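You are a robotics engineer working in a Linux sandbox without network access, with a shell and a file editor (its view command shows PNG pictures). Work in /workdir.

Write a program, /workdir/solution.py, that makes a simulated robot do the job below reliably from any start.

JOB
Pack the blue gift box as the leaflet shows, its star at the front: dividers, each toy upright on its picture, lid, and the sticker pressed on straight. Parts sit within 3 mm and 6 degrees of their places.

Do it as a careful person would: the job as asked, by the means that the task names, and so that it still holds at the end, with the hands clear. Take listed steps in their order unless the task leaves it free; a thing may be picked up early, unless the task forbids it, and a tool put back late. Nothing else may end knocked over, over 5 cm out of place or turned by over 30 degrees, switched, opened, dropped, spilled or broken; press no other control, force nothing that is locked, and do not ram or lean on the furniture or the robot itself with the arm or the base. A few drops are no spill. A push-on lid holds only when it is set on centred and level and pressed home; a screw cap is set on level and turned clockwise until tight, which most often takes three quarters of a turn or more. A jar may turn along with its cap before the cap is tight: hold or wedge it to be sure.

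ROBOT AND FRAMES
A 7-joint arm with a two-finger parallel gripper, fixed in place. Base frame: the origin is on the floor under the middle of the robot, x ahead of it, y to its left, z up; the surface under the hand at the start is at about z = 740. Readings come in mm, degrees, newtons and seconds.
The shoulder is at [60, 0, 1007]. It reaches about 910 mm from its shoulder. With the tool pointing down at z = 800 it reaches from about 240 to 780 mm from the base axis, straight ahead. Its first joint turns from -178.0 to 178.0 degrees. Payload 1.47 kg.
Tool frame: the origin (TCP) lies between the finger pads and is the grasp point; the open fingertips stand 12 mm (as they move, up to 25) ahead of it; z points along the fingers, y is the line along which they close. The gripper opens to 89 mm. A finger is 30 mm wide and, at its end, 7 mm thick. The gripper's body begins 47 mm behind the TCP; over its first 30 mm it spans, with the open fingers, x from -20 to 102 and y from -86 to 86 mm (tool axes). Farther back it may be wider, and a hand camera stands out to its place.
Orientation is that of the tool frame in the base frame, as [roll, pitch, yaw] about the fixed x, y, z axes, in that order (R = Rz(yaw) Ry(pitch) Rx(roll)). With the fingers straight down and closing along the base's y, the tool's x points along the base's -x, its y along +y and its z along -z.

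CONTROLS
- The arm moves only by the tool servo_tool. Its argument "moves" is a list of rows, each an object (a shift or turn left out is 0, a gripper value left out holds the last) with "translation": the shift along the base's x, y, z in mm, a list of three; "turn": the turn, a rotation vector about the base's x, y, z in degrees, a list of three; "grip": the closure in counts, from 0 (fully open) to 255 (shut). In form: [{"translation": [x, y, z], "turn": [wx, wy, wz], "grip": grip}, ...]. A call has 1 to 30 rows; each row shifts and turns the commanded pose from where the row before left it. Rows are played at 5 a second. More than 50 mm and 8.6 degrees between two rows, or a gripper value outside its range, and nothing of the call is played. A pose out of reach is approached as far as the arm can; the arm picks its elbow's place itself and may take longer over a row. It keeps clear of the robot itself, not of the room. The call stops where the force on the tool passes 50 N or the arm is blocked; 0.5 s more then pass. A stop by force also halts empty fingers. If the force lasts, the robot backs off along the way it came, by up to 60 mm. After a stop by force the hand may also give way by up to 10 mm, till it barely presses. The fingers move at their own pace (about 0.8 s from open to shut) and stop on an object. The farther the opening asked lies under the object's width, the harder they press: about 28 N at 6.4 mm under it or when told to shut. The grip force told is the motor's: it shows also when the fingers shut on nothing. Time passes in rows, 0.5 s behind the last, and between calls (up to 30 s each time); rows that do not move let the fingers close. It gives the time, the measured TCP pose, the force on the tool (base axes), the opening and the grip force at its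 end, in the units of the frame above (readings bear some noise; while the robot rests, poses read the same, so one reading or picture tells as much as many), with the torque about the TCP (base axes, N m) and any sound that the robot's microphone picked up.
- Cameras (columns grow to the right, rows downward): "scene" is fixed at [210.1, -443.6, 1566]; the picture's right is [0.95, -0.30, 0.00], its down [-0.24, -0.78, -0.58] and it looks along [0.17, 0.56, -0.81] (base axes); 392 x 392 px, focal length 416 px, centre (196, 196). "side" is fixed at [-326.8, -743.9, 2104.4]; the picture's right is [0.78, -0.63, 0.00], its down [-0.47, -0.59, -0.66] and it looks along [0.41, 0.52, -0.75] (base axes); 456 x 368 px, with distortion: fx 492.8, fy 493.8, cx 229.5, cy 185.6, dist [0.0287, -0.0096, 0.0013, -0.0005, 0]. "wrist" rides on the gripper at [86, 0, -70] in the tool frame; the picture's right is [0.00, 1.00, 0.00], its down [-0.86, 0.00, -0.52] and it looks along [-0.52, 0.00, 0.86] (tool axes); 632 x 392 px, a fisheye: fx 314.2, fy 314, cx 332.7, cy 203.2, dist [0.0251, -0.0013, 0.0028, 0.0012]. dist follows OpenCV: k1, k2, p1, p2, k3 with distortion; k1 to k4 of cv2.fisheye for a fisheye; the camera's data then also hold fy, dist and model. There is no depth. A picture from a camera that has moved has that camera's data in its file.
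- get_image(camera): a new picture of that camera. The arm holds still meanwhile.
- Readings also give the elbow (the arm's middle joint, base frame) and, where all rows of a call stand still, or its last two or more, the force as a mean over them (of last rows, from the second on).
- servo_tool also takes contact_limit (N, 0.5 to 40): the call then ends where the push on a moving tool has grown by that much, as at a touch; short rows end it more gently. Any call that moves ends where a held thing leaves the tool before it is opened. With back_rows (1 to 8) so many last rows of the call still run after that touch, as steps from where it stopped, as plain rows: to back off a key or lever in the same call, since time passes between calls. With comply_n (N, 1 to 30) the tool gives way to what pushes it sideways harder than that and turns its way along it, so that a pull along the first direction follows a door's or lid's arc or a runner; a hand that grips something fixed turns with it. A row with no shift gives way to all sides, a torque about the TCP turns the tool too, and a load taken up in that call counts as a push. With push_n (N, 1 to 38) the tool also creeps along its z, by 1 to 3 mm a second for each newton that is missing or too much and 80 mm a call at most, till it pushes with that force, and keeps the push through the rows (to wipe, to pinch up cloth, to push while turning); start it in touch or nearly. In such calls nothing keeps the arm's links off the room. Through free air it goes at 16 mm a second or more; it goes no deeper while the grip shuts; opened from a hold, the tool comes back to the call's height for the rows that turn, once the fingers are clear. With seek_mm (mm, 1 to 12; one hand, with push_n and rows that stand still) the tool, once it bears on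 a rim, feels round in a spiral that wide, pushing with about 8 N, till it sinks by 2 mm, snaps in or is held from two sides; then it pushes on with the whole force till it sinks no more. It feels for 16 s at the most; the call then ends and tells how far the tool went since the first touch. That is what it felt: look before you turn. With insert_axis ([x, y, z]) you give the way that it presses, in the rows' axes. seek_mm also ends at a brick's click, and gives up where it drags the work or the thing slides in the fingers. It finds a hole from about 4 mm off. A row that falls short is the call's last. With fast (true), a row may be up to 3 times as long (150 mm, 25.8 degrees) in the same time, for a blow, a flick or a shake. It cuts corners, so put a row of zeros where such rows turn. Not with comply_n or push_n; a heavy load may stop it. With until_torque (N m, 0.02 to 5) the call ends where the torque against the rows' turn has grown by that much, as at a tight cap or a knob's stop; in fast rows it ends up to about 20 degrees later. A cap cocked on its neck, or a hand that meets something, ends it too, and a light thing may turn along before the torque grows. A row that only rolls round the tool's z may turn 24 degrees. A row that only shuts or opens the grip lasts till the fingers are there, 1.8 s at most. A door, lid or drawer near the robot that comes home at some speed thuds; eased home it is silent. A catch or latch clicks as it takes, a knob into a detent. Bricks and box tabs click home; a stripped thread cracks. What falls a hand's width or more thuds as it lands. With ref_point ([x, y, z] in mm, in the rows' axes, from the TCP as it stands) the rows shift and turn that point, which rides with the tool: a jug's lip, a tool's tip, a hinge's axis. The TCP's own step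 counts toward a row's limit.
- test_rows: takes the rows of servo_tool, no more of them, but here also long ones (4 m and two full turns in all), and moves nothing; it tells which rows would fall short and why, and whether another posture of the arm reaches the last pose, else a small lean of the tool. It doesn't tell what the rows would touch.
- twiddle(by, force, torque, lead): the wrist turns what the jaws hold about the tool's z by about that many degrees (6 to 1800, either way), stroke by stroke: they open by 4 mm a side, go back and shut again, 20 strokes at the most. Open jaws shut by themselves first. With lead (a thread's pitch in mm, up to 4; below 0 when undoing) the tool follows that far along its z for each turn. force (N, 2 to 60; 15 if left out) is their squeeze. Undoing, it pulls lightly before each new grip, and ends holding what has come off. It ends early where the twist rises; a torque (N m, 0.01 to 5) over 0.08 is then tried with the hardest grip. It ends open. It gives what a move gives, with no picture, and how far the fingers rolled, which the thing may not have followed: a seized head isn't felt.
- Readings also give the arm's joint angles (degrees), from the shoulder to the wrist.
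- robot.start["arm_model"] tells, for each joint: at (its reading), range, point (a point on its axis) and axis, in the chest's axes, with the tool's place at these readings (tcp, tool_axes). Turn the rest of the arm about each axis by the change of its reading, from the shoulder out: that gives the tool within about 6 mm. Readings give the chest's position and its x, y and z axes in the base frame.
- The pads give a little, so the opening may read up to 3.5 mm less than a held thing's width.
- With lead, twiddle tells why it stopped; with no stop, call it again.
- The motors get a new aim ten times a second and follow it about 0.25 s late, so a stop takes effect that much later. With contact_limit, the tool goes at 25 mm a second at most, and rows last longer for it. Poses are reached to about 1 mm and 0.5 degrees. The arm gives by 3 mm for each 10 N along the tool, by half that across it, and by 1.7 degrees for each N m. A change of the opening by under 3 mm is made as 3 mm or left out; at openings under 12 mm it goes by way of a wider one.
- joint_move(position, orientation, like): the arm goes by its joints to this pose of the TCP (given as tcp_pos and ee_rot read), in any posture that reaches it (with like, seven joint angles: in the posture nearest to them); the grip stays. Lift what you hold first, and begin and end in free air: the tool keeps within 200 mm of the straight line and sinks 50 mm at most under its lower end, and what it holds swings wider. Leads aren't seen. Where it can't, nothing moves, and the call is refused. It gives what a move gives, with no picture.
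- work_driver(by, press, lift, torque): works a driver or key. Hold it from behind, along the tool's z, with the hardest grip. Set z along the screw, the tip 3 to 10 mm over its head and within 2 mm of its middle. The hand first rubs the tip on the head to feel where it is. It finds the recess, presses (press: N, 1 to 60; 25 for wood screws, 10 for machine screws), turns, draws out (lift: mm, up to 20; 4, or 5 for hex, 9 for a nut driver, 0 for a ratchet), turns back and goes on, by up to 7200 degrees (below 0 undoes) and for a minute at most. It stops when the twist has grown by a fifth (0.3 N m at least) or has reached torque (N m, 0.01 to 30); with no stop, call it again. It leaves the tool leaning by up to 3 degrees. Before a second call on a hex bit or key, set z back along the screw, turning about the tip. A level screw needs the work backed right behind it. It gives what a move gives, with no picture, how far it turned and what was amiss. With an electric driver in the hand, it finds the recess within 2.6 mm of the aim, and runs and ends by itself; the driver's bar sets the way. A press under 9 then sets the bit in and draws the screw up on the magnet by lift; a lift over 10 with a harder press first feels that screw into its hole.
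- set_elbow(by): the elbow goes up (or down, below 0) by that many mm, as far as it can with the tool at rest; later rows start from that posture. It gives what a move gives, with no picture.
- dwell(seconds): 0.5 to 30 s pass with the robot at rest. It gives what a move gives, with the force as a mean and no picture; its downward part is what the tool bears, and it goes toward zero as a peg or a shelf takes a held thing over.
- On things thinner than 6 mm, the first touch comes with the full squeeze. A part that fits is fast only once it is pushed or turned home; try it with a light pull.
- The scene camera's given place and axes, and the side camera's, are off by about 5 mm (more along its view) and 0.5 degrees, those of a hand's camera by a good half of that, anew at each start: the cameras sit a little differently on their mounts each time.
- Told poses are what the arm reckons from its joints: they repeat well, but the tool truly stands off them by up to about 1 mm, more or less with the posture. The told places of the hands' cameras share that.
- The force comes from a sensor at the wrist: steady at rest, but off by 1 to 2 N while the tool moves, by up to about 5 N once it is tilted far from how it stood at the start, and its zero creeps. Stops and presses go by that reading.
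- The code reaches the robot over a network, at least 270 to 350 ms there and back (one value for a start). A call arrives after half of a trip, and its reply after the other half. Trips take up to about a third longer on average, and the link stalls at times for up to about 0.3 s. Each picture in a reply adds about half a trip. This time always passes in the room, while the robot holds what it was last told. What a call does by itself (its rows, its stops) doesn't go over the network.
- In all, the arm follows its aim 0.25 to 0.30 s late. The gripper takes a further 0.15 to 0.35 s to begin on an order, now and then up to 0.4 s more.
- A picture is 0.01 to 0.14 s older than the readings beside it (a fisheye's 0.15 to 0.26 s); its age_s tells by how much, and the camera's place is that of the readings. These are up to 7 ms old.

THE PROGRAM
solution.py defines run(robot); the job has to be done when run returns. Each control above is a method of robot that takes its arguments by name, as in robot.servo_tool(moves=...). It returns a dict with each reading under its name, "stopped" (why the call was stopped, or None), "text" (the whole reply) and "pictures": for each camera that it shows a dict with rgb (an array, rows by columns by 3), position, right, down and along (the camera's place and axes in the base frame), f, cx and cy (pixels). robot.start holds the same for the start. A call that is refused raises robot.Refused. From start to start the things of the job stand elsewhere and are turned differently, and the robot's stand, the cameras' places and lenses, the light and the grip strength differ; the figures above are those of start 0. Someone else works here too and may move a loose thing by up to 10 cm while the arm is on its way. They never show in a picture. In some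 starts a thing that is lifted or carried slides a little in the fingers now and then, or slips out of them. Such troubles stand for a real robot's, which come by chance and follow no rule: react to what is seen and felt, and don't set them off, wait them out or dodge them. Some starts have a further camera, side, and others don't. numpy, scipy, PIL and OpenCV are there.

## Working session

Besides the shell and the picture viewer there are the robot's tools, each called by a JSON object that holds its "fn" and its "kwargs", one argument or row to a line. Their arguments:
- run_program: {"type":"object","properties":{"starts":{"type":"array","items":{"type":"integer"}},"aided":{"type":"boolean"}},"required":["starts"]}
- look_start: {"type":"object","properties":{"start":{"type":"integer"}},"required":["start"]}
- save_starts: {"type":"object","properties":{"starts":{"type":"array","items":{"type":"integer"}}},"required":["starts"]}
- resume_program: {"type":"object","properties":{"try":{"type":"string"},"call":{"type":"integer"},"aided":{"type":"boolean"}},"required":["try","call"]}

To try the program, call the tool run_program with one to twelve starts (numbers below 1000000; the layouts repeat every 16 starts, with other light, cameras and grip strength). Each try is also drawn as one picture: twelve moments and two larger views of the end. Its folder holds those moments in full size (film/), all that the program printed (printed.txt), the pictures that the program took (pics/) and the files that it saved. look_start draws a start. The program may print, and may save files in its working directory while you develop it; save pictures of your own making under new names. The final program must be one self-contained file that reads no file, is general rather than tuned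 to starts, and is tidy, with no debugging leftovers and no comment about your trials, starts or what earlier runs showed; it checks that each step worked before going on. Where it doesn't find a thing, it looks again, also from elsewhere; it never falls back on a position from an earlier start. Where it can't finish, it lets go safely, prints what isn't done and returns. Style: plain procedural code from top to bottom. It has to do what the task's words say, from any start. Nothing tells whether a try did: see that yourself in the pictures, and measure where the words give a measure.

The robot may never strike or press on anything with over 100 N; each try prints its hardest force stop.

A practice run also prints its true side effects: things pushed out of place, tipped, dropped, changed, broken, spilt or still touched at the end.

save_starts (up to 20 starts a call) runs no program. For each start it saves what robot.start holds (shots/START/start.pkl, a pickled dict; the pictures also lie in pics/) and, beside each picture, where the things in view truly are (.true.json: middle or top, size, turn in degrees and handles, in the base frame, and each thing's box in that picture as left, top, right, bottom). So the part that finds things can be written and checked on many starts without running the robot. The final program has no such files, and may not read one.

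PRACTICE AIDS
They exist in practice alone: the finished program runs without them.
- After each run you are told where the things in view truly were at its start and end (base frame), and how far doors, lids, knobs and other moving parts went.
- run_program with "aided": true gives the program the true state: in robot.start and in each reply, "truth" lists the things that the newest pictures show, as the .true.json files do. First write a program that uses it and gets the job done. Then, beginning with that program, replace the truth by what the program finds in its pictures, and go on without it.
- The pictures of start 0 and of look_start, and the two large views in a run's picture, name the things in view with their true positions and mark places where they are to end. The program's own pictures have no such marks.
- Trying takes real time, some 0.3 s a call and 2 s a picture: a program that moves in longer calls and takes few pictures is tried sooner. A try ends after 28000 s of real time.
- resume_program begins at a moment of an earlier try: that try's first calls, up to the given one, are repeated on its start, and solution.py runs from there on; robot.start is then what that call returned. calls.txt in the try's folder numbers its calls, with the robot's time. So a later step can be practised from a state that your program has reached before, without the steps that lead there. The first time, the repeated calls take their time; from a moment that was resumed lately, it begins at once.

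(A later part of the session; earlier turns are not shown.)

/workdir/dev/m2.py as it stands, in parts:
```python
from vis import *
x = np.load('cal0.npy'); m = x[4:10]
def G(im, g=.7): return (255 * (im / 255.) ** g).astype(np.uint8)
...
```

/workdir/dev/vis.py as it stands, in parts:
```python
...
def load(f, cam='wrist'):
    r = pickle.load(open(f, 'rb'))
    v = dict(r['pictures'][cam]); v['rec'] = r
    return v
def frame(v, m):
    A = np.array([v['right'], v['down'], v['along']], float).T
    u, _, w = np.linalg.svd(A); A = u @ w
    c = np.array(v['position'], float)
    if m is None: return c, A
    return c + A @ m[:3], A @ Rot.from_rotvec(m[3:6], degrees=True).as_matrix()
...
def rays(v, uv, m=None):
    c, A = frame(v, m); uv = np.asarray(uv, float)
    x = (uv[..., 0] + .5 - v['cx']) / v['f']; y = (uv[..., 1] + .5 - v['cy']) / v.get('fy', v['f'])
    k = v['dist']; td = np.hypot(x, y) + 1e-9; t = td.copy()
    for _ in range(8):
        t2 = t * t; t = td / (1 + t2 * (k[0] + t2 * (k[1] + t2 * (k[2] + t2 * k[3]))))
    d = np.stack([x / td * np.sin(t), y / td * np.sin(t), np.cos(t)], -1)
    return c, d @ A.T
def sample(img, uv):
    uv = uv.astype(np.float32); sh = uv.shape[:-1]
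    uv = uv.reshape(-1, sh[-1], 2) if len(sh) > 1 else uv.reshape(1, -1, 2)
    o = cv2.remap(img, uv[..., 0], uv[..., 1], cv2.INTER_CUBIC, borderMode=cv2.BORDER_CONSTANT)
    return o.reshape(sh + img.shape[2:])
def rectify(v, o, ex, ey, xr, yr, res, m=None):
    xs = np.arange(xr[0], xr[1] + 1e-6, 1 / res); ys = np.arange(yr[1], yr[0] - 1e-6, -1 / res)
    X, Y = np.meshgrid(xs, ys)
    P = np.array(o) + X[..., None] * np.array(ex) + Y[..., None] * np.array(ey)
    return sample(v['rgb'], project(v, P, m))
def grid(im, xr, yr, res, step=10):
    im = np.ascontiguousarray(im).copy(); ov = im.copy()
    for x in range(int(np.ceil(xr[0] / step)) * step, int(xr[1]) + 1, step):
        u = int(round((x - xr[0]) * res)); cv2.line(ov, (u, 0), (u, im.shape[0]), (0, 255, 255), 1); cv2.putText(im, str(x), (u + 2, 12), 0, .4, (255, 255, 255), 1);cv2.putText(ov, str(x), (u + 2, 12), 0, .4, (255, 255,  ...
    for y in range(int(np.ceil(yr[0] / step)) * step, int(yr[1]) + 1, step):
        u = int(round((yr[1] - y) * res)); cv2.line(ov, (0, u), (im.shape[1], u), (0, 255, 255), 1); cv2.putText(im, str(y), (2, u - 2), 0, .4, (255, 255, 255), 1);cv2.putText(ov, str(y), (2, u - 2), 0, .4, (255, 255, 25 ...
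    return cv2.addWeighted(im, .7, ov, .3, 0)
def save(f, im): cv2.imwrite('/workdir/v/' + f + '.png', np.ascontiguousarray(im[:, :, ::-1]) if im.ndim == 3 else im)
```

View /workdir/v/t.png

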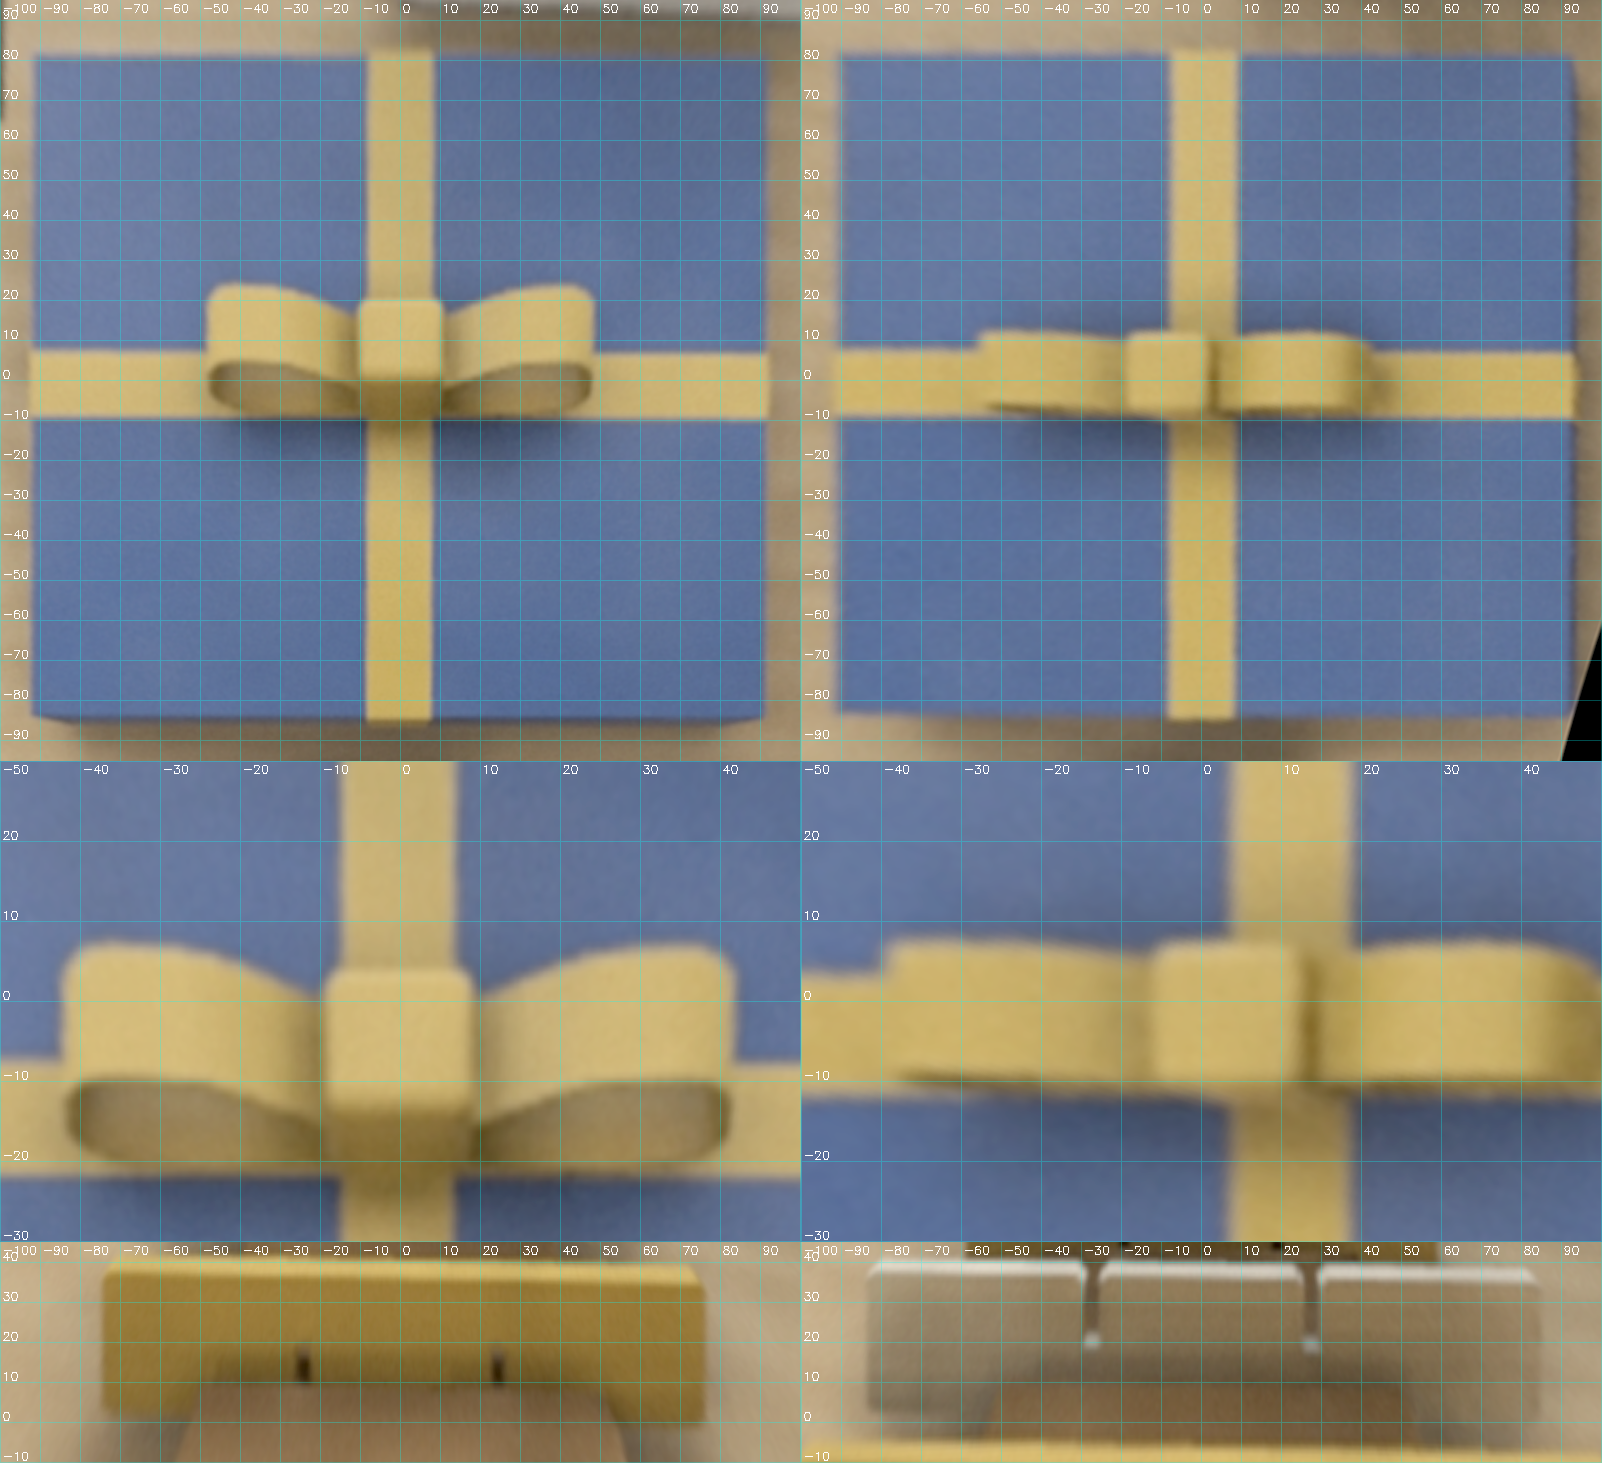

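View /workdir/v/t2.png

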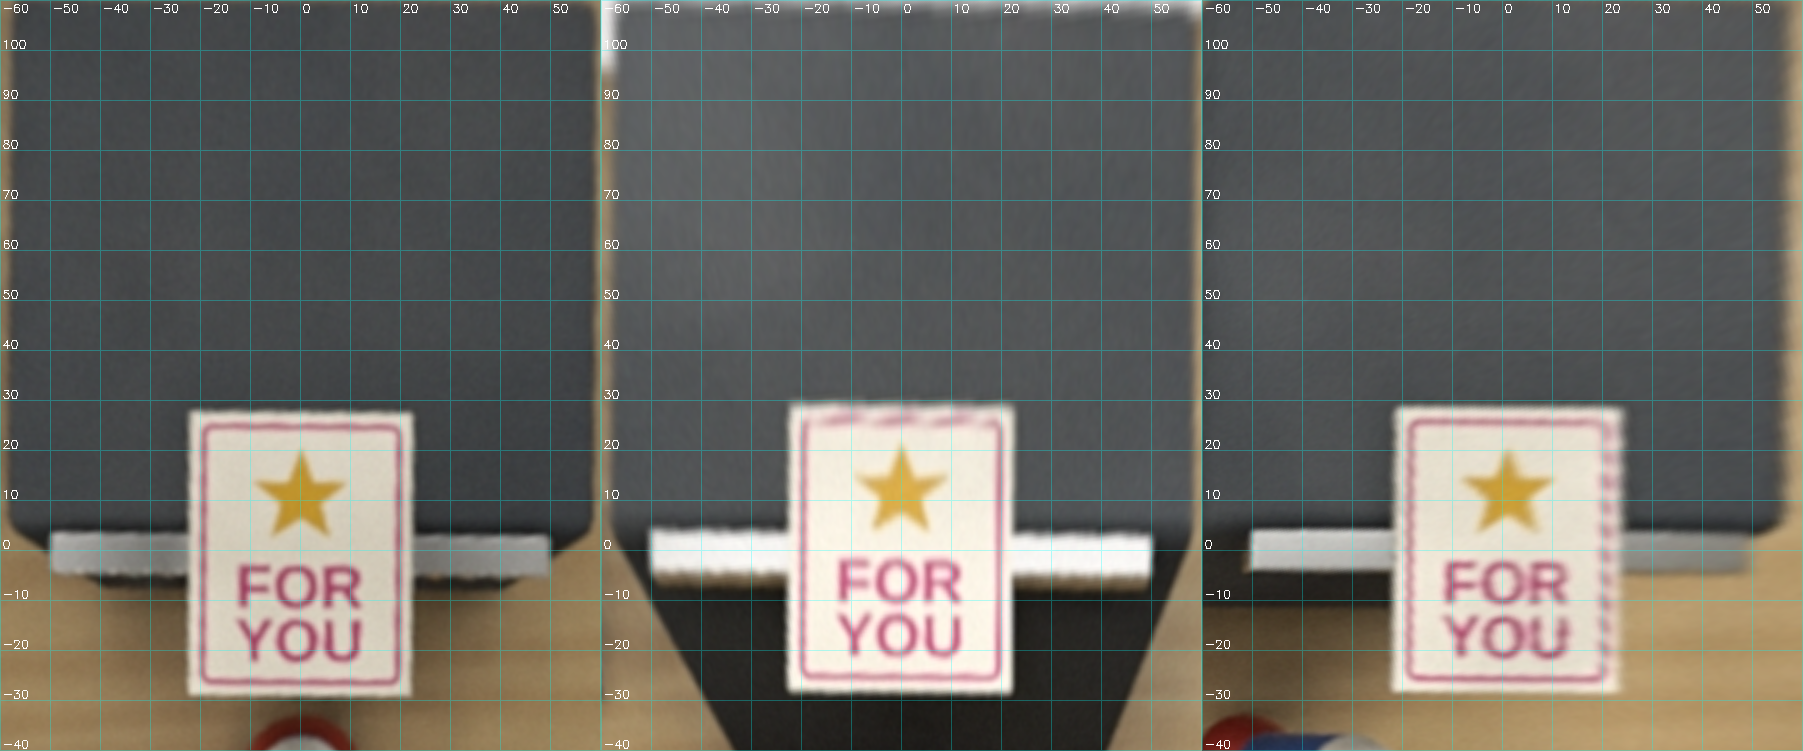

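```bash
cd /workdir/dev; cat > m3.py <<'E'
from vis import *
x = np.load('cal0.npy'); m = x[4:10]
v = load('../runs/003_start0/leaf4.pkl')
c, A = frame(v, m)
# pinhole view
_, d = rays(v, np.array([632 - (1590 - 1264), 392 - (695 - 392)]), m)
ex = np.array([0, -1., 0]); ex -= d * (ex @ d); ex /= np.linalg.norm(ex); ey = np.cross(ex, d)
im = rectify(v, c + d * 200, ex, ey, (-50, 50), (-45, 45), 8, m)
f = im.astype(np.float32)
blue = (f[..., 2] - f[..., 0] > 12).astype(np.uint8)
pts = np.argwhere(blue)[:, ::-1]
hull = cv2.convexHull(pts); q = cv2.approxPolyDP(hull, 25, True)[:, 0].astype(np.float32); print(q)
q = q[np.argsort(np.arctan2(q[:, 1] - q[:, 1].mean(), q[:, 0] - q[:, 0].mean()))]
g = cv2.GaussianBlur(f.sum(2), (0, 0), 1)
lines = []
for i in range(4):
    a, b = q[i], q[(i + 1) % 4]; t = (b - a) / np.linalg.norm(b - a); n = np.array([t[1], -t[0]])
    P = []
    for s in list(np.linspace(.05, .4, 20)) + list(np.linspace(.6, .95, 20)):
        ss = np.arange(-20, 20, .5); pr = sample(g, (a + (b - a) * s + ss[:, None] * n)[None])[0]
        lo, hi = pr[:6].mean(), pr[-6:].mean(); P.append(a + (b - a) * s + n * (20 - .25 - .5 * ((pr - lo) / (hi - lo)).sum()))
    l = cv2.fitLine(np.array(P, np.float32), cv2.DIST_HUBER, 0, .01, .01).ravel(); lines.append(np.cross([l[2], l[3], 1], [l[2] + l[0] * 100, l[3] + l[1] * 100, 1]))
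Q = np.array([np.cross(lines[i - 1], lines[i]) for i in range(4)]); Q = (Q[:, :2] / Q[:, 2:]).astype(np.float32); print(Q)
k = 5
D = np.float32([[-91.8, -82.8], [91.8, -82.8], [91.8, 82.8], [-91.8, 82.8]]) * k + [100 * k, 90 * k]
w = cv2.warpPerspective(im, cv2.getPerspectiveTransform(Q, D.astype(np.float32)), (200 * k + 1, 180 * k + 1))
save('t', grid(w, (-100, 100), (-90, 90), k))
W = w.astype(float).sum(2)
def edges(pr, xs):
    gr = np.gradient(cv2.GaussianBlur(pr[None], (0, 0), 2)[0])
    return [(round(float(xs[i]), 1), int(gr[i])) for i in range(1, len(gr) - 1) if abs(gr[i]) > 3 and abs(gr[i]) >= abs(gr[i - 1]) and abs(gr[i]) > abs(gr[i + 1])]
print('x', edges(W[(90 + 30) * k:(90 + 60) * k].mean(0), np.arange(W.shape[1]) / k - 100))
print('y', edges(W[:, (100 + 35) * k:(100 + 60) * k].mean(1), 90 - np.arange(W.shape[0]) / k))
E
python3 m3.py
```

```text
[[695. 142.]
 [639. 598.]
 [116. 585.]
 [111. 116.]]
[[100.71 106.46]
 [705.53 132.87]
 [643.17 638.04]
 [106.73 586.38]]
x [(-93.4, -12), (-91.8, -15), (-90.4, -12), (-3.8, 6), (11.2, -5), (35.0, 10), (75.6, -11), (91.4, 17)]
y [(82.8, -16), (81.8, -18), (11.0, 6), (-3.2, -6), (-14.6, 12), (-67.4, -9), (-75.2, 16), (-81.4, -5), (-85.4, 3)]
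```

View /workdir/v/t.png

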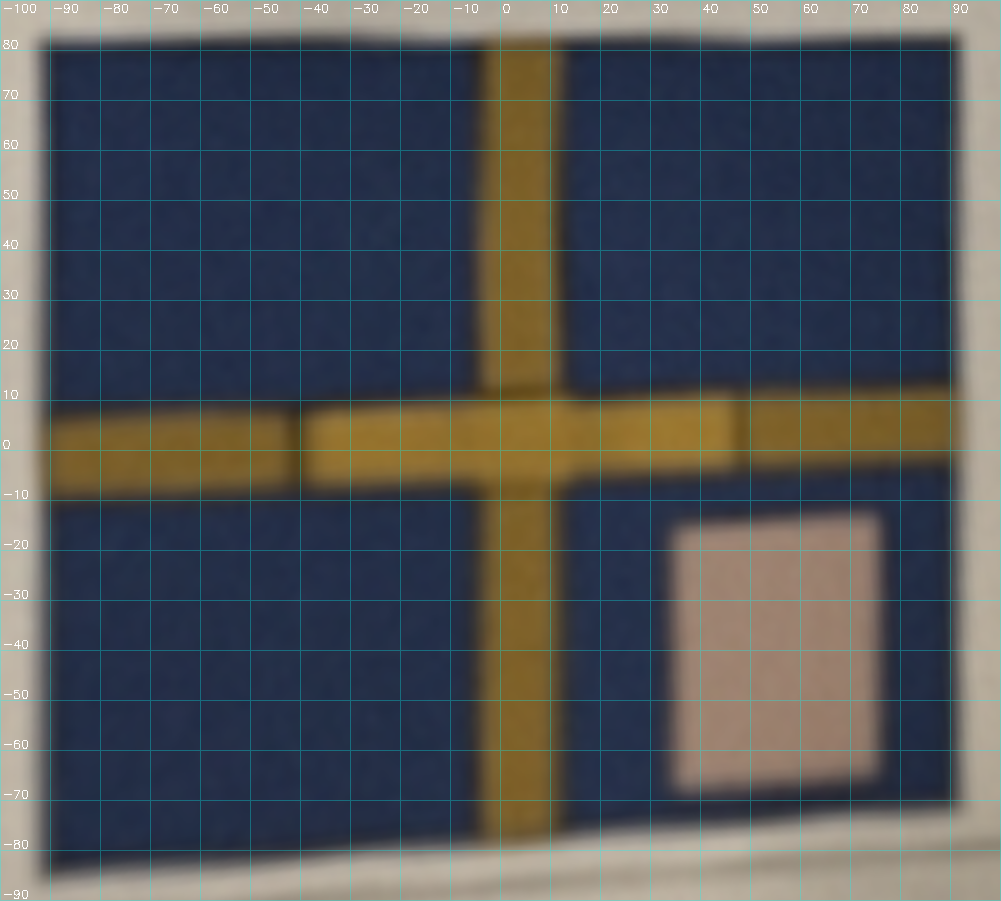

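```bash
cd /workdir; cat > common_x.py <<'E'
import numpy as np, pickle, cv2
from scipy.spatial.transform import Rotation as Rot
np.set_printoptions(precision=2, suppress=True, linewidth=200)
def Rz(a):
    return Rot.from_euler('z', a, degrees=True).as_matrix()
DOWN = np.diag([-1.0, 1.0, -1.0])
def ori(yaw, pitch=0.0):
    return Rz(yaw) @ Rot.from_euler('y', -pitch, degrees=True).as_matrix() @ DOWN
S = {}
def note(r, sync=False):
    S['r'] = r
    S['p'] = np.array(r['tcp_pos'], float)
    S['R'] = Rot.from_euler('xyz', r['ee_rot'], degrees=True).as_matrix()
    S['q'] = np.array(r['joint angles'], float)
    if sync or 'cp' not in S or r['stopped']:
        S['cp'] = S['p'].copy(); S['cR'] = S['R'].copy()
    return r
def wrap(a): return (a + 180) % 360 - 180
def azi(p): return np.degrees(np.arctan2(p[1], p[0] - 60))
def yaw_of(R): return np.degrees(np.arctan2(-R[0, 1], R[1, 1]))
def cnt(w): return int(np.clip(round(np.interp(w, [0, 6.1, 10.7, 22.1, 32.8, 44.1, 66.8, 88.8], [255, 240, 224, 192, 160, 128, 64, 0])), 0, 255))
def go(robot, p, R=None, grip=None, step=45.0, **kw):
    p = np.array(p, float)
    R = S['cR'] if R is None else R
    d = p - S['cp']
    w = Rot.from_matrix(R @ S['cR'].T).as_rotvec(degrees=True)
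    n = int(max(1, np.ceil(np.linalg.norm(d) / step), np.ceil(np.linalg.norm(w) / 8.0)))
    row = {'translation': (d / n).tolist(), 'turn': (w / n).tolist()}
    if grip is not None: row['grip'] = grip
    S['cp'] = p; S['cR'] = R
    while n > 0:
        k = min(n, 30)
        r = note(robot.servo_tool(moves=[row] * k, **kw))
        n -= k
        if r['stopped']: print('   stopped', r['stopped'][:90]); break
    return r
def grip(robot, g):
    return note(robot.servo_tool(moves=[{'grip': g}]))
def travel(robot, p, yaw, pitch=0.0, grip=None):
    y0 = yaw_of(S['R'])
    q7 = wrap(azi(p) - yaw - 180)
    guess = y0 + (azi(p) - azi(S['p'])) - (q7 - S['q'][6])
    y1 = guess + wrap(yaw - guess)
    n = int(np.ceil(abs(y1 - y0) / 120 + 1e-6))
    p0 = S['p'].copy()
    for k in range(1, n + 1):
        r = go(robot, p0 + (np.array(p) - p0) * k / n, ori(y0 + (y1 - y0) * k / n, pitch), grip)
    return r
def shot(robot, name, cam='wrist'):
    r = robot.get_image(camera=cam)
    r = dict(r); r['p'] = S['p']; r['R'] = S['R']; r['width'] = S['r']['width']
    pickle.dump(r, open(name + '.pkl', 'wb'))
    return r
def campose(target, dist, yaw, elev):
    R = ori(yaw, elev - 31.1)
    along = R @ np.array([-0.517, 0, 0.856])
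    c = np.array(target) - along * dist
    return c - R @ np.array([86, 0, -70.0]), elev - 31.1
def tr(r, name):
    return [(t['centre'], t['yaw'], t['tilt'], t['size'], t['foot_top_z']) for t in r['truth'] if t['name'] == name]
def show(tag, r=None):
    r = r or S['r']
    print(tag, r['time_s'], r['tcp_pos'], r['ee_rot'], 'F', r['contact_force'], 'T', r['wrist_torque'], 'w', r['width'], r['grasp_force'], 'q', [int(a) for a in r['joint angles']], [l for l in r['text'].split('\n') if 'sound' in l or 'heard' in l] or '')
E
cat > ex3.py <<'E'
def run(robot):
    r = note(robot.start)
    travel(robot, [450, 200, 1000], 0)
    for k, (t, d, el) in enumerate([([684, 133, 797], 150, 50), ([684, 133, 797], 160, 40)]):
        p, pitch = campose(t, d, 0, el)
        go(robot, p + [-40, 0, 40], ori(0, pitch)); go(robot, p); show('leaf'); shot(robot, f'leaf{k}')
    go(robot, [520, 200, 950], ori(-20))
    B = np.array([478.5, 162.7, 740]); by = -89.2; RB = Rz(by)
    for k, (c, tgt, dy) in enumerate([([423, 466], [0, 24.75, 0], 0), ([356, 451], [0, -24.75, 0], 0), ([390, 459], [27.75, 0, 0], -90), ([323, 444], [-27.75, 0, 0], -90)]):
        travel(robot, c + [880], -77, grip=cnt(20)); shot(robot, f'd{k}a')
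        go(robot, c + [781 - 14 + 25]); show('at')
        grip(robot, 255); show('grip'); shot(robot, f'd{k}b')
        go(robot, c + [880]); show('up')
        p = B + RB @ tgt
        travel(robot, [p[0], p[1], 880], by + dy); go(robot, [p[0], p[1], 858]); show('over')
        r = shot(robot, f'd{k}c'); print(tr(r, 'long divider'), tr(r, 'short divider'))
        go(robot, [p[0], p[1], 786], step=5, contact_limit=6); show('down')
        r = shot(robot, f'd{k}d'); print(tr(r, 'long divider'), tr(r, 'short divider'), tr(r, 'toy gift box'))
        grip(robot, cnt(14))
        go(robot, [p[0], p[1], 880]); r = shot(robot, f'd{k}e'); print(tr(r, 'long divider'), tr(r, 'short divider'), tr(r, 'toy gift box'))
    travel(robot, [547, 405, 880], -90, grip=cnt(36)); shot(robot, 'l0')
    go(robot, [547, 405, 766 + 25]); grip(robot, 255); show('lid'); shot(robot, 'l1')
    go(robot, [547, 405, 880]); show('up')
    travel(robot, [B[0], B[1], 880], by); r = shot(robot, 'l2'); print(tr(r, 'ribboned lid'))
    go(robot, [B[0], B[1], 858])
    go(robot, [B[0], B[1], 825], step=3, contact_limit=8); show('down')
    r = shot(robot, 'l3'); print(tr(r, 'ribboned lid'), tr(r, 'toy gift box'))
    go(robot, S['p'] - [0, 0, 10], step=1, contact_limit=20); show('press')
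    grip(robot, cnt(36))
    go(robot, [B[0], B[1], 920]); r = shot(robot, 'l4'); print(tr(r, 'ribboned lid'), tr(r, 'toy gift box'))
E
cat common_x.py ex3.py > solution.py
```

```text
(no output)
```

{"fn": "run_program", "kwargs": {
  "starts": [0],
  "aided": true
}}

```text
start 0: the program ran to its end; ended at 119 s after 79 calls; force stops 0; side effects: none; picture: runs/005_start0/film.png
truly, at the start (base frame, mm): toy gift box middle [479.0, 163.0, 771.0], turned -89.0 degrees; long divider middle [356.0, 451.0, 763.0], turned -77.0 degrees; short divider middle [323.0, 444.0, 763.0], turned -77.0 degrees; long divider middle [423.0, 466.0, 763.0], turned -77.0 degrees; short divider middle [390.0, 459.0, 763.0], turned -77.0 degrees; wooden skittle middle [333.0, -241.0, 766.0], turned -172.0 degrees; wooden tree middle [415.0, -26.0, 766.0], turned -120.0 degrees; wooden rocket middle [562.0, -111.0, 766.0], turned -168.0 degrees; wooden bell middle [590.0, 23.0, 766.0], turned 13.0 degrees; wooden lighthouse middle [356.0, 197.0, 766.0], turned 69.0 degrees; wooden toadstool middle [279.0, 25.0, 766.0], turned -101.0 degrees; wooden drum middle [290.0, 252.0, 763.0], turned -27.0 degrees; wooden cupcake middle [349.0, 280.0, 766.0], turned -160.0 degrees; wooden tower middle [391.0, -210.0, 766.0], turned -69.0 degrees; ribboned lid middle [547.0, 405.0, 762.0], turned -90.0 degrees; gift sticker middle [610.0, -116.0, 816.0], turned -96.0 degrees
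truly, at the end (base frame, mm): toy gift box middle [478.0, 164.0, 771.0], turned -89.0 degrees; long divider middle [453.0, 163.0, 762.0], turned -89.0 degrees; short divider middle [478.0, 191.0, 762.0], turned -179.0 degrees; short divider middle [478.0, 136.0, 762.0], turned -179.0 degrees; wooden skittle middle [333.0, -241.0, 766.0], turned -172.0 degrees; wooden tree middle [415.0, -26.0, 766.0], turned -120.0 degrees; wooden rocket middle [562.0, -111.0, 766.0], turned -168.0 degrees; wooden bell middle [590.0, 23.0, 766.0], turned 13.0 degrees; wooden lighthouse middle [356.0, 197.0, 766.0], turned 69.0 degrees; wooden toadstool middle [279.0, 25.0, 766.0], turned -101.0 degrees; wooden drum middle [290.0, 252.0, 763.0], turned -27.0 degrees; wooden cupcake middle [349.0, 280.0, 766.0], turned -160.0 degrees; wooden tower middle [391.0, -210.0, 766.0], turned -69.0 degrees; ribboned lid middle [479.0, 164.0, 810.0], turned -89.0 degrees; gift sticker middle [610.0, -116.0, 816.0], turned -96.0 degrees; leaflet middle [750.0, 192.0, 873.0], turned -92.0 degrees
] F [0.0, -0.4, -0.2] T [0.06, -0.02, -0.01] w 2.7 25.3 q [62, 14, -3, 113, 1, 52, -44] 
over 87.1 [477.1, 190.6, 857.4] [-179.5, 0.2, 1.1] F [0.0, -0.3, 0.1] T [0.04, 0.01, 0.0] w 2.7 24.7 q [46, 7, -21, 128, 4, 45, 20] 
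[([454.0, 162.0, 762.0], -89.0, 0, [169.0, 3.0, 36.0], [744.0, 780.0]), ([503.0, 163.0, 762.0], -89.0, 0, [169.0, 3.0, 36.0], [744.0, 780.0])] [([476.0, 191.0, 829.0], -179.0, 0, [151.0, 3.0, 36.0], [811.0, 847.0]), ([478.0, 136.0, 762.0], -179.0, 0, [151.0, 3.0, 36.0], [744.0, 780.0])]
   stopped stopped in row 4: the force on the tool changed by as much as was asked; the commanded pos
down 89.3 [477.0, 190.5, 847.0] [-179.6, 0.2, 1.1] F [-0.5, 0.1, -0.4] T [-0.01, -0.07, 0.0] w 2.7 24.2 q [51, 8, -27, 128, 6, 43, 18] 
[([453.0, 162.0, 762.0], -89.0, 0, [169.0, 3.0, 36.0], [744.0, 780.0]), ([502.0, 163.0, 762.0], -89.0, 0, [169.0, 3.0, 36.0], [744.0, 780.0])] [([476.0, 191.0, 818.0], -179.0, 1, [151.0, 3.0, 36.0], [799.0, 837.0]), ([477.0, 136.0, 762.0], -179.0, 0, [151.0, 3.0, 36.0], [744.0, 780.0])] [([477.0, 163.0, 771.0], -89.0, 0, [176.0, 158.0, 62.0], [740.0, 802.0])]
[([453.0, 162.0, 762.0], -89.0, 0, [169.0, 3.0, 36.0], [744.0, 780.0]), ([502.0, 163.0, 762.0], -89.0, 0, [169.0, 3.0, 36.0], [744.0, 780.0])] [([477.0, 191.0, 762.0], -179.0, 0, [151.0, 3.0, 36.0], [744.0, 780.0]), ([477.0, 136.0, 762.0], -179.0, 0, [151.0, 3.0, 36.0], [744.0, 780.0])] [([477.0, 163.0, 771.0], -89.0, 0, [176.0, 158.0, 62.0], [740.0, 802.0])]
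lid 100.1 [546.4, 405.5, 791.5] [-180.0, -0.1, 89.7] F [-0.3, 0.1, 0.2] T [-0.08, -0.07, -0.02] w 19.1 28.1 q [45, 43, -7, 84, 6, 52, -53] 
up 102.9 [546.5, 405.9, 879.6] [-180.0, 0.0, 89.7] F [-0.3, 0.1, -0.9] T [0.0, -0.04, 0.0] w 19.1 27.4 q [45, 36, -7, 80, 4, 63, -52] 
[([479.0, 164.0, 852.0], -89.0, 0, [184.0, 166.0, 45.0], [829.0, 875.0])]
   stopped stopped in row 8: the force on the tool changed by as much as was asked; the commanded pos
down 111.0 [479.5, 163.2, 844.3] [-179.9, -0.2, 90.6] F [-0.2, -0.4, -0.2] T [0.01, 0.03, 0.01] w 19.5 27.9 q [35, 6, -14, 130, 2, 42, -71] 
[([479.0, 163.0, 816.0], -89.0, 3, [184.0, 166.0, 45.0], [789.0, 843.0])] [([478.0, 163.0, 771.0], -89.0, 0, [176.0, 158.0, 62.0], [740.0, 802.0])]
press 114.5 [479.4, 164.0, 838.5] [179.8, -0.2, 90.7] F [-1.6, -1.3, 6.8] T [0.07, 0.11, 0.01] w 19.5 27.7 q [35, 7, -13, 131, 2, 41, -71] 
[([479.0, 164.0, 810.0], -89.0, 2, [184.0, 166.0, 45.0], [784.0, 836.0])] [([478.0, 164.0, 771.0], -89.0, 0, [176.0, 158.0, 62.0], [740.0, 802.0])]
```

```bash
cd /workdir; cut -c1-200 runs/005_start0/printed.txt | sed 's/, \[1[0-9][0-9].0, [0-9.]*, [0-9.]*\]//g' | head -42; cat > mont.py <<'E'
import pickle,cv2,numpy as np,sys,glob
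d=glob.glob(f'/workdir/runs/{sys.argv[1]}*')[0]+'/'
nc=int(sys.argv[2]); sc=float(sys.argv[3])
def g(n):
    P=pickle.load(open(d+n+'.pkl','rb'))['pictures']; a=list(P.values())[0]['rgb'][:,:,::-1].copy()
    a=cv2.copyMakeBorder(a,0,392-a.shape[0],0,632-a.shape[1],0)
    cv2.putText(a,n,(40,20),0,.6,(0,0,255),2); return a
O=[g(n) for n in sys.argv[4:]]
while len(O)%nc: O.append(O[0]*0)
cv2.imwrite('/workdir/v/t.png',cv2.resize(np.vstack([np.hstack(O[i:i+nc]) for i in range(0,len(O),nc)]),None,fx=sc,fy=sc,interpolation=cv2.INTER_CUBIC if sc>1 else cv2.INTER_AREA))
E
python3 mont.py 005 3 0.85 d0a d0b d0c d0d d2c d3e l0 l2 l3
```

```text
leaf 5.3 [673.5, 133.3, 854.9] [180.0, 18.7, -179.8] F [0.6, -0.3, 0.3] T [0.05, 0.09, 0.01] w 88.8 0.0 q [25, 27, -12, 107, 2, 28, -168] 
leaf 8.7 [677.6, 133.0, 863.5] [-179.9, 8.9, -179.8] F [0.1, -0.2, 0.5] T [0.03, 0.01, 0.01] w 88.8 0.1 q [21, 31, -10, 94, 4, 46, -170] 
at 15.9 [422.5, 465.5, 790.6] [180.0, 0.1, 103.1] F [0.4, 0.1, -0.1] T [-0.01, 0.05, 0.0] w 19.9 0.1 q [57, 35, -6, 98, 5, 46, -54] 
grip 17.4 [422.5, 465.9, 791.4] [179.9, 0.1, 103.1] F [0.1, -0.4, 0.5] T [0.07, 0.02, 0.0] w 2.7 25.1 q [57, 35, -6, 98, 5, 46, -54] 
up 19.5 [422.9, 465.5, 880.1] [179.9, 0.1, 103.1] F [0.1, 0.0, 0.0] T [0.0, 0.01, 0.0] w 2.7 24.6 q [57, 27, -6, 94, 3, 58, -53] 
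over 22.9 [503.7, 162.7, 858.2] [179.9, 0.1, 91.0] F [0.1, 0.0, -0.1] T [0.0, 0.01, 0.0] w 2.7 24.7 q [36, 9, -16, 125, 3, 45, -73] 
[([356.0, 451.0, 763.0], -77.0, 0, [745.0, 781.0]), ([504.0, 163.0, 830.0], -89.0, 0, [812.0, 848.0])] [([323.0, 443.0, 763.0], -77.0, 0, [7
   stopped stopped in row 15: the force on the tool changed by as much as was asked; the commanded po
down 27.7 [503.6, 162.6, 790.0] [179.9, 0.1, 91.0] F [-0.1, 0.0, 0.0] T [0.01, -0.02, -0.01] w 2.7 25.3 q [38, 17, -17, 127, 9, 35, -77] 
[([356.0, 451.0, 763.0], -77.0, 0, [745.0, 781.0]), ([504.0, 163.0, 762.0], -89.0, 0, [744.0, 780.0])] [([323.0, 443.0, 763.0], -77.0, 0, [7
[([356.0, 451.0, 763.0], -77.0, 0, [745.0, 781.0]), ([504.0, 163.0, 762.0], -89.0, 0, [744.0, 780.0])] [([323.0, 443.0, 763.0], -77.0, 0, [7
at 36.3 [356.5, 451.5, 792.2] [179.9, -0.2, 102.9] F [0.0, 0.1, 0.3] T [-0.01, 0.0, 0.0] w 19.9 0.1 q [58, 26, -2, 111, 1, 41, -47] 
grip 37.8 [356.3, 451.0, 792.1] [179.9, -0.2, 102.9] F [-0.2, 0.2, 0.2] T [-0.02, -0.02, 0.0] w 2.7 25.4 q [58, 26, -2, 112, 1, 41, -47] 
up 39.7 [355.8, 451.1, 879.7] [-179.9, 0.0, 102.9] F [-0.4, -0.1, -0.1] T [0.03, -0.06, 0.0] w 2.7 25.3 q [58, 18, -1, 108, 0, 53, -46] 
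over 43.3 [453.9, 162.3, 858.6] [-179.9, -0.1, 90.5] F [-0.3, -0.1, 0.1] T [0.02, -0.04, 0.0] w 2.7 25.1 q [37, 1, -14, 135, 0, 43, -68] 
[([454.0, 163.0, 829.0], -89.0, 0, [810.0, 847.0]), ([504.0, 163.0, 762.0], -89.0, 0, [744.0, 780.0])] [([323.0, 443.0, 763.0], -77.0, 0, [7
   stopped stopped in row 15: the force on the tool changed by as much as was asked; the commanded po
down 48.0 [454.3, 162.1, 791.0] [-179.9, -0.1, 90.5] F [-0.3, -0.6, 0.8] T [0.11, -0.01, 0.02] w 2.7 24.8 q [42, 10, -19, 137, 6, 32, -73] 
[([454.0, 162.0, 762.0], -89.0, 0, [744.0, 780.0]), ([503.0, 163.0, 762.0], -89.0, 0, [744.0, 780.0])] [([323.0, 443.0, 763.0], -77.0, 0, [7
[([454.0, 162.0, 762.0], -89.0, 0, [744.0, 780.0]), ([503.0, 163.0, 762.0], -89.0, 0, [744.0, 780.0])] [([323.0, 443.0, 763.0], -77.0, 0, [7
at 56.5 [389.5, 459.6, 791.2] [-179.8, 0.0, 103.1] F [-0.1, 0.1, -0.1] T [0.0, -0.02, 0.0] w 19.9 0.0 q [58, 31, -4, 104, 3, 44, -51] 
grip 58.2 [389.4, 459.6, 791.4] [179.8, 0.2, 103.0] F [-0.8, -0.3, -0.1] T [-0.01, -0.02, -0.03] w 2.7 24.4 q [58, 31, -4, 105, 2, 44, -50] 
up 60.1 [389.2, 459.1, 878.9] [-180.0, 0.2, 103.1] F [-0.3, -0.2, -1.0] T [0.03, -0.02, 0.0] w 2.7 24.7 q [57, 23, -4, 101, 1, 55, -49] 
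over 64.8 [478.0, 135.7, 857.6] [179.8, 0.0, 0.9] F [-0.1, -0.4, 0.0] T [0.05, -0.01, -0.01] w 2.7 24.8 q [41, 3, -23, 132, 1, 44, 15] 
[([454.0, 162.0, 762.0], -89.0, 0, [744.0, 780.0]), ([503.0, 163.0, 762.0], -89.0, 0, [744.0, 780.0])] [([323.0, 443.0, 763.0], -77.0, 0, [7
   stopped stopped in row 15: the force on the tool changed by as much as was asked; the commanded po
down 69.5 [478.7, 135.9, 792.3] [179.7, -0.1, 0.8] F [-0.3, -0.3, 0.4] T [0.03, -0.05, -0.01] w 2.7 24.8 q [45, 13, -26, 134, 10, 33, 9] 
[([454.0, 162.0, 762.0], -89.0, 0, [744.0, 780.0]), ([503.0, 163.0, 762.0], -89.0, 0, [744.0, 780.0])] [([323.0, 443.0, 763.0], -77.0, 0, [7
[([454.0, 162.0, 762.0], -89.0, 0, [744.0, 780.0]), ([503.0, 163.0, 762.0], -89.0, 0, [744.0, 780.0])] [([323.0, 443.0, 763.0], -77.0, 0, [7
at 78.9 [322.8, 444.8, 792.1] [-179.6, 0.2, 103.2] F [0.1, 0.0, -0.2] T [-0.01, 0.01, -0.01] w 19.9 0.1 q [63, 23, -4, 117, 2, 39, -45] 
grip 80.5 [322.6, 444.6, 791.9] [-179.7, 0.1, 103.2] F [0.2, 0.0, 0.0] T [0.03, -0.06, -0.02] w 2.7 24.7 q [63, 23, -4, 117, 2, 39, -45] 
up 82.5 [322.0, 443.8, 879.6] [-179.7, 0.1, 103.2] F [0.0, -0.4, -0.2] T [0.06, -0.02, -0.01] w 2.7 25.3 q [62, 14, -3, 113, 1, 52, -44] 
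over 87.1 [477.1, 190.6, 857.4] [-179.5, 0.2, 1.1] F [0.0, -0.3, 0.1] T [0.04, 0.01, 0.0] w 2.7 24.7 q [46, 7, -21, 128, 4, 45, 20] 
[([454.0, 162.0, 762.0], -89.0, 0, [744.0, 780.0]), ([503.0, 163.0, 762.0], -89.0, 0, [744.0, 780.0])] [([476.0, 191.0, 829.0], -179.0, 0, [
   stopped stopped in row 4: the force on the tool changed by as much as was asked; the commanded pos
down 89.3 [477.0, 190.5, 847.0] [-179.6, 0.2, 1.1] F [-0.5, 0.1, -0.4] T [-0.01, -0.07, 0.0] w 2.7 24.2 q [51, 8, -27, 128, 6, 43, 18] 
[([453.0, 162.0, 762.0], -89.0, 0, [744.0, 780.0]), ([502.0, 163.0, 762.0], -89.0, 0, [744.0, 780.0])] [([476.0, 191.0, 818.0], -179.0, 1, [
[([453.0, 162.0, 762.0], -89.0, 0, [744.0, 780.0]), ([502.0, 163.0, 762.0], -89.0, 0, [744.0, 780.0])] [([477.0, 191.0, 762.0], -179.0, 0, [
lid 100.1 [546.4, 405.5, 791.5] [-180.0, -0.1, 89.7] F [-0.3, 0.1, 0.2] T [-0.08, -0.07, -0.02] w 19.1 28.1 q [45, 43, -7, 84, 6, 52, -53] 
up 102.9 [546.5, 405.9, 879.6] [-180.0, 0.0, 89.7] F [-0.3, 0.1, -0.9] T [0.0, -0.04, 0.0] w 19.1 27.4 q [45, 36, -7, 80, 4, 63, -52] 
[([479.0, 164.0, 852.0], -89.0, 0, [829.0, 875.0])]
   stopped stopped in row 8: the force on the tool changed by as much as was asked; the commanded pos
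```

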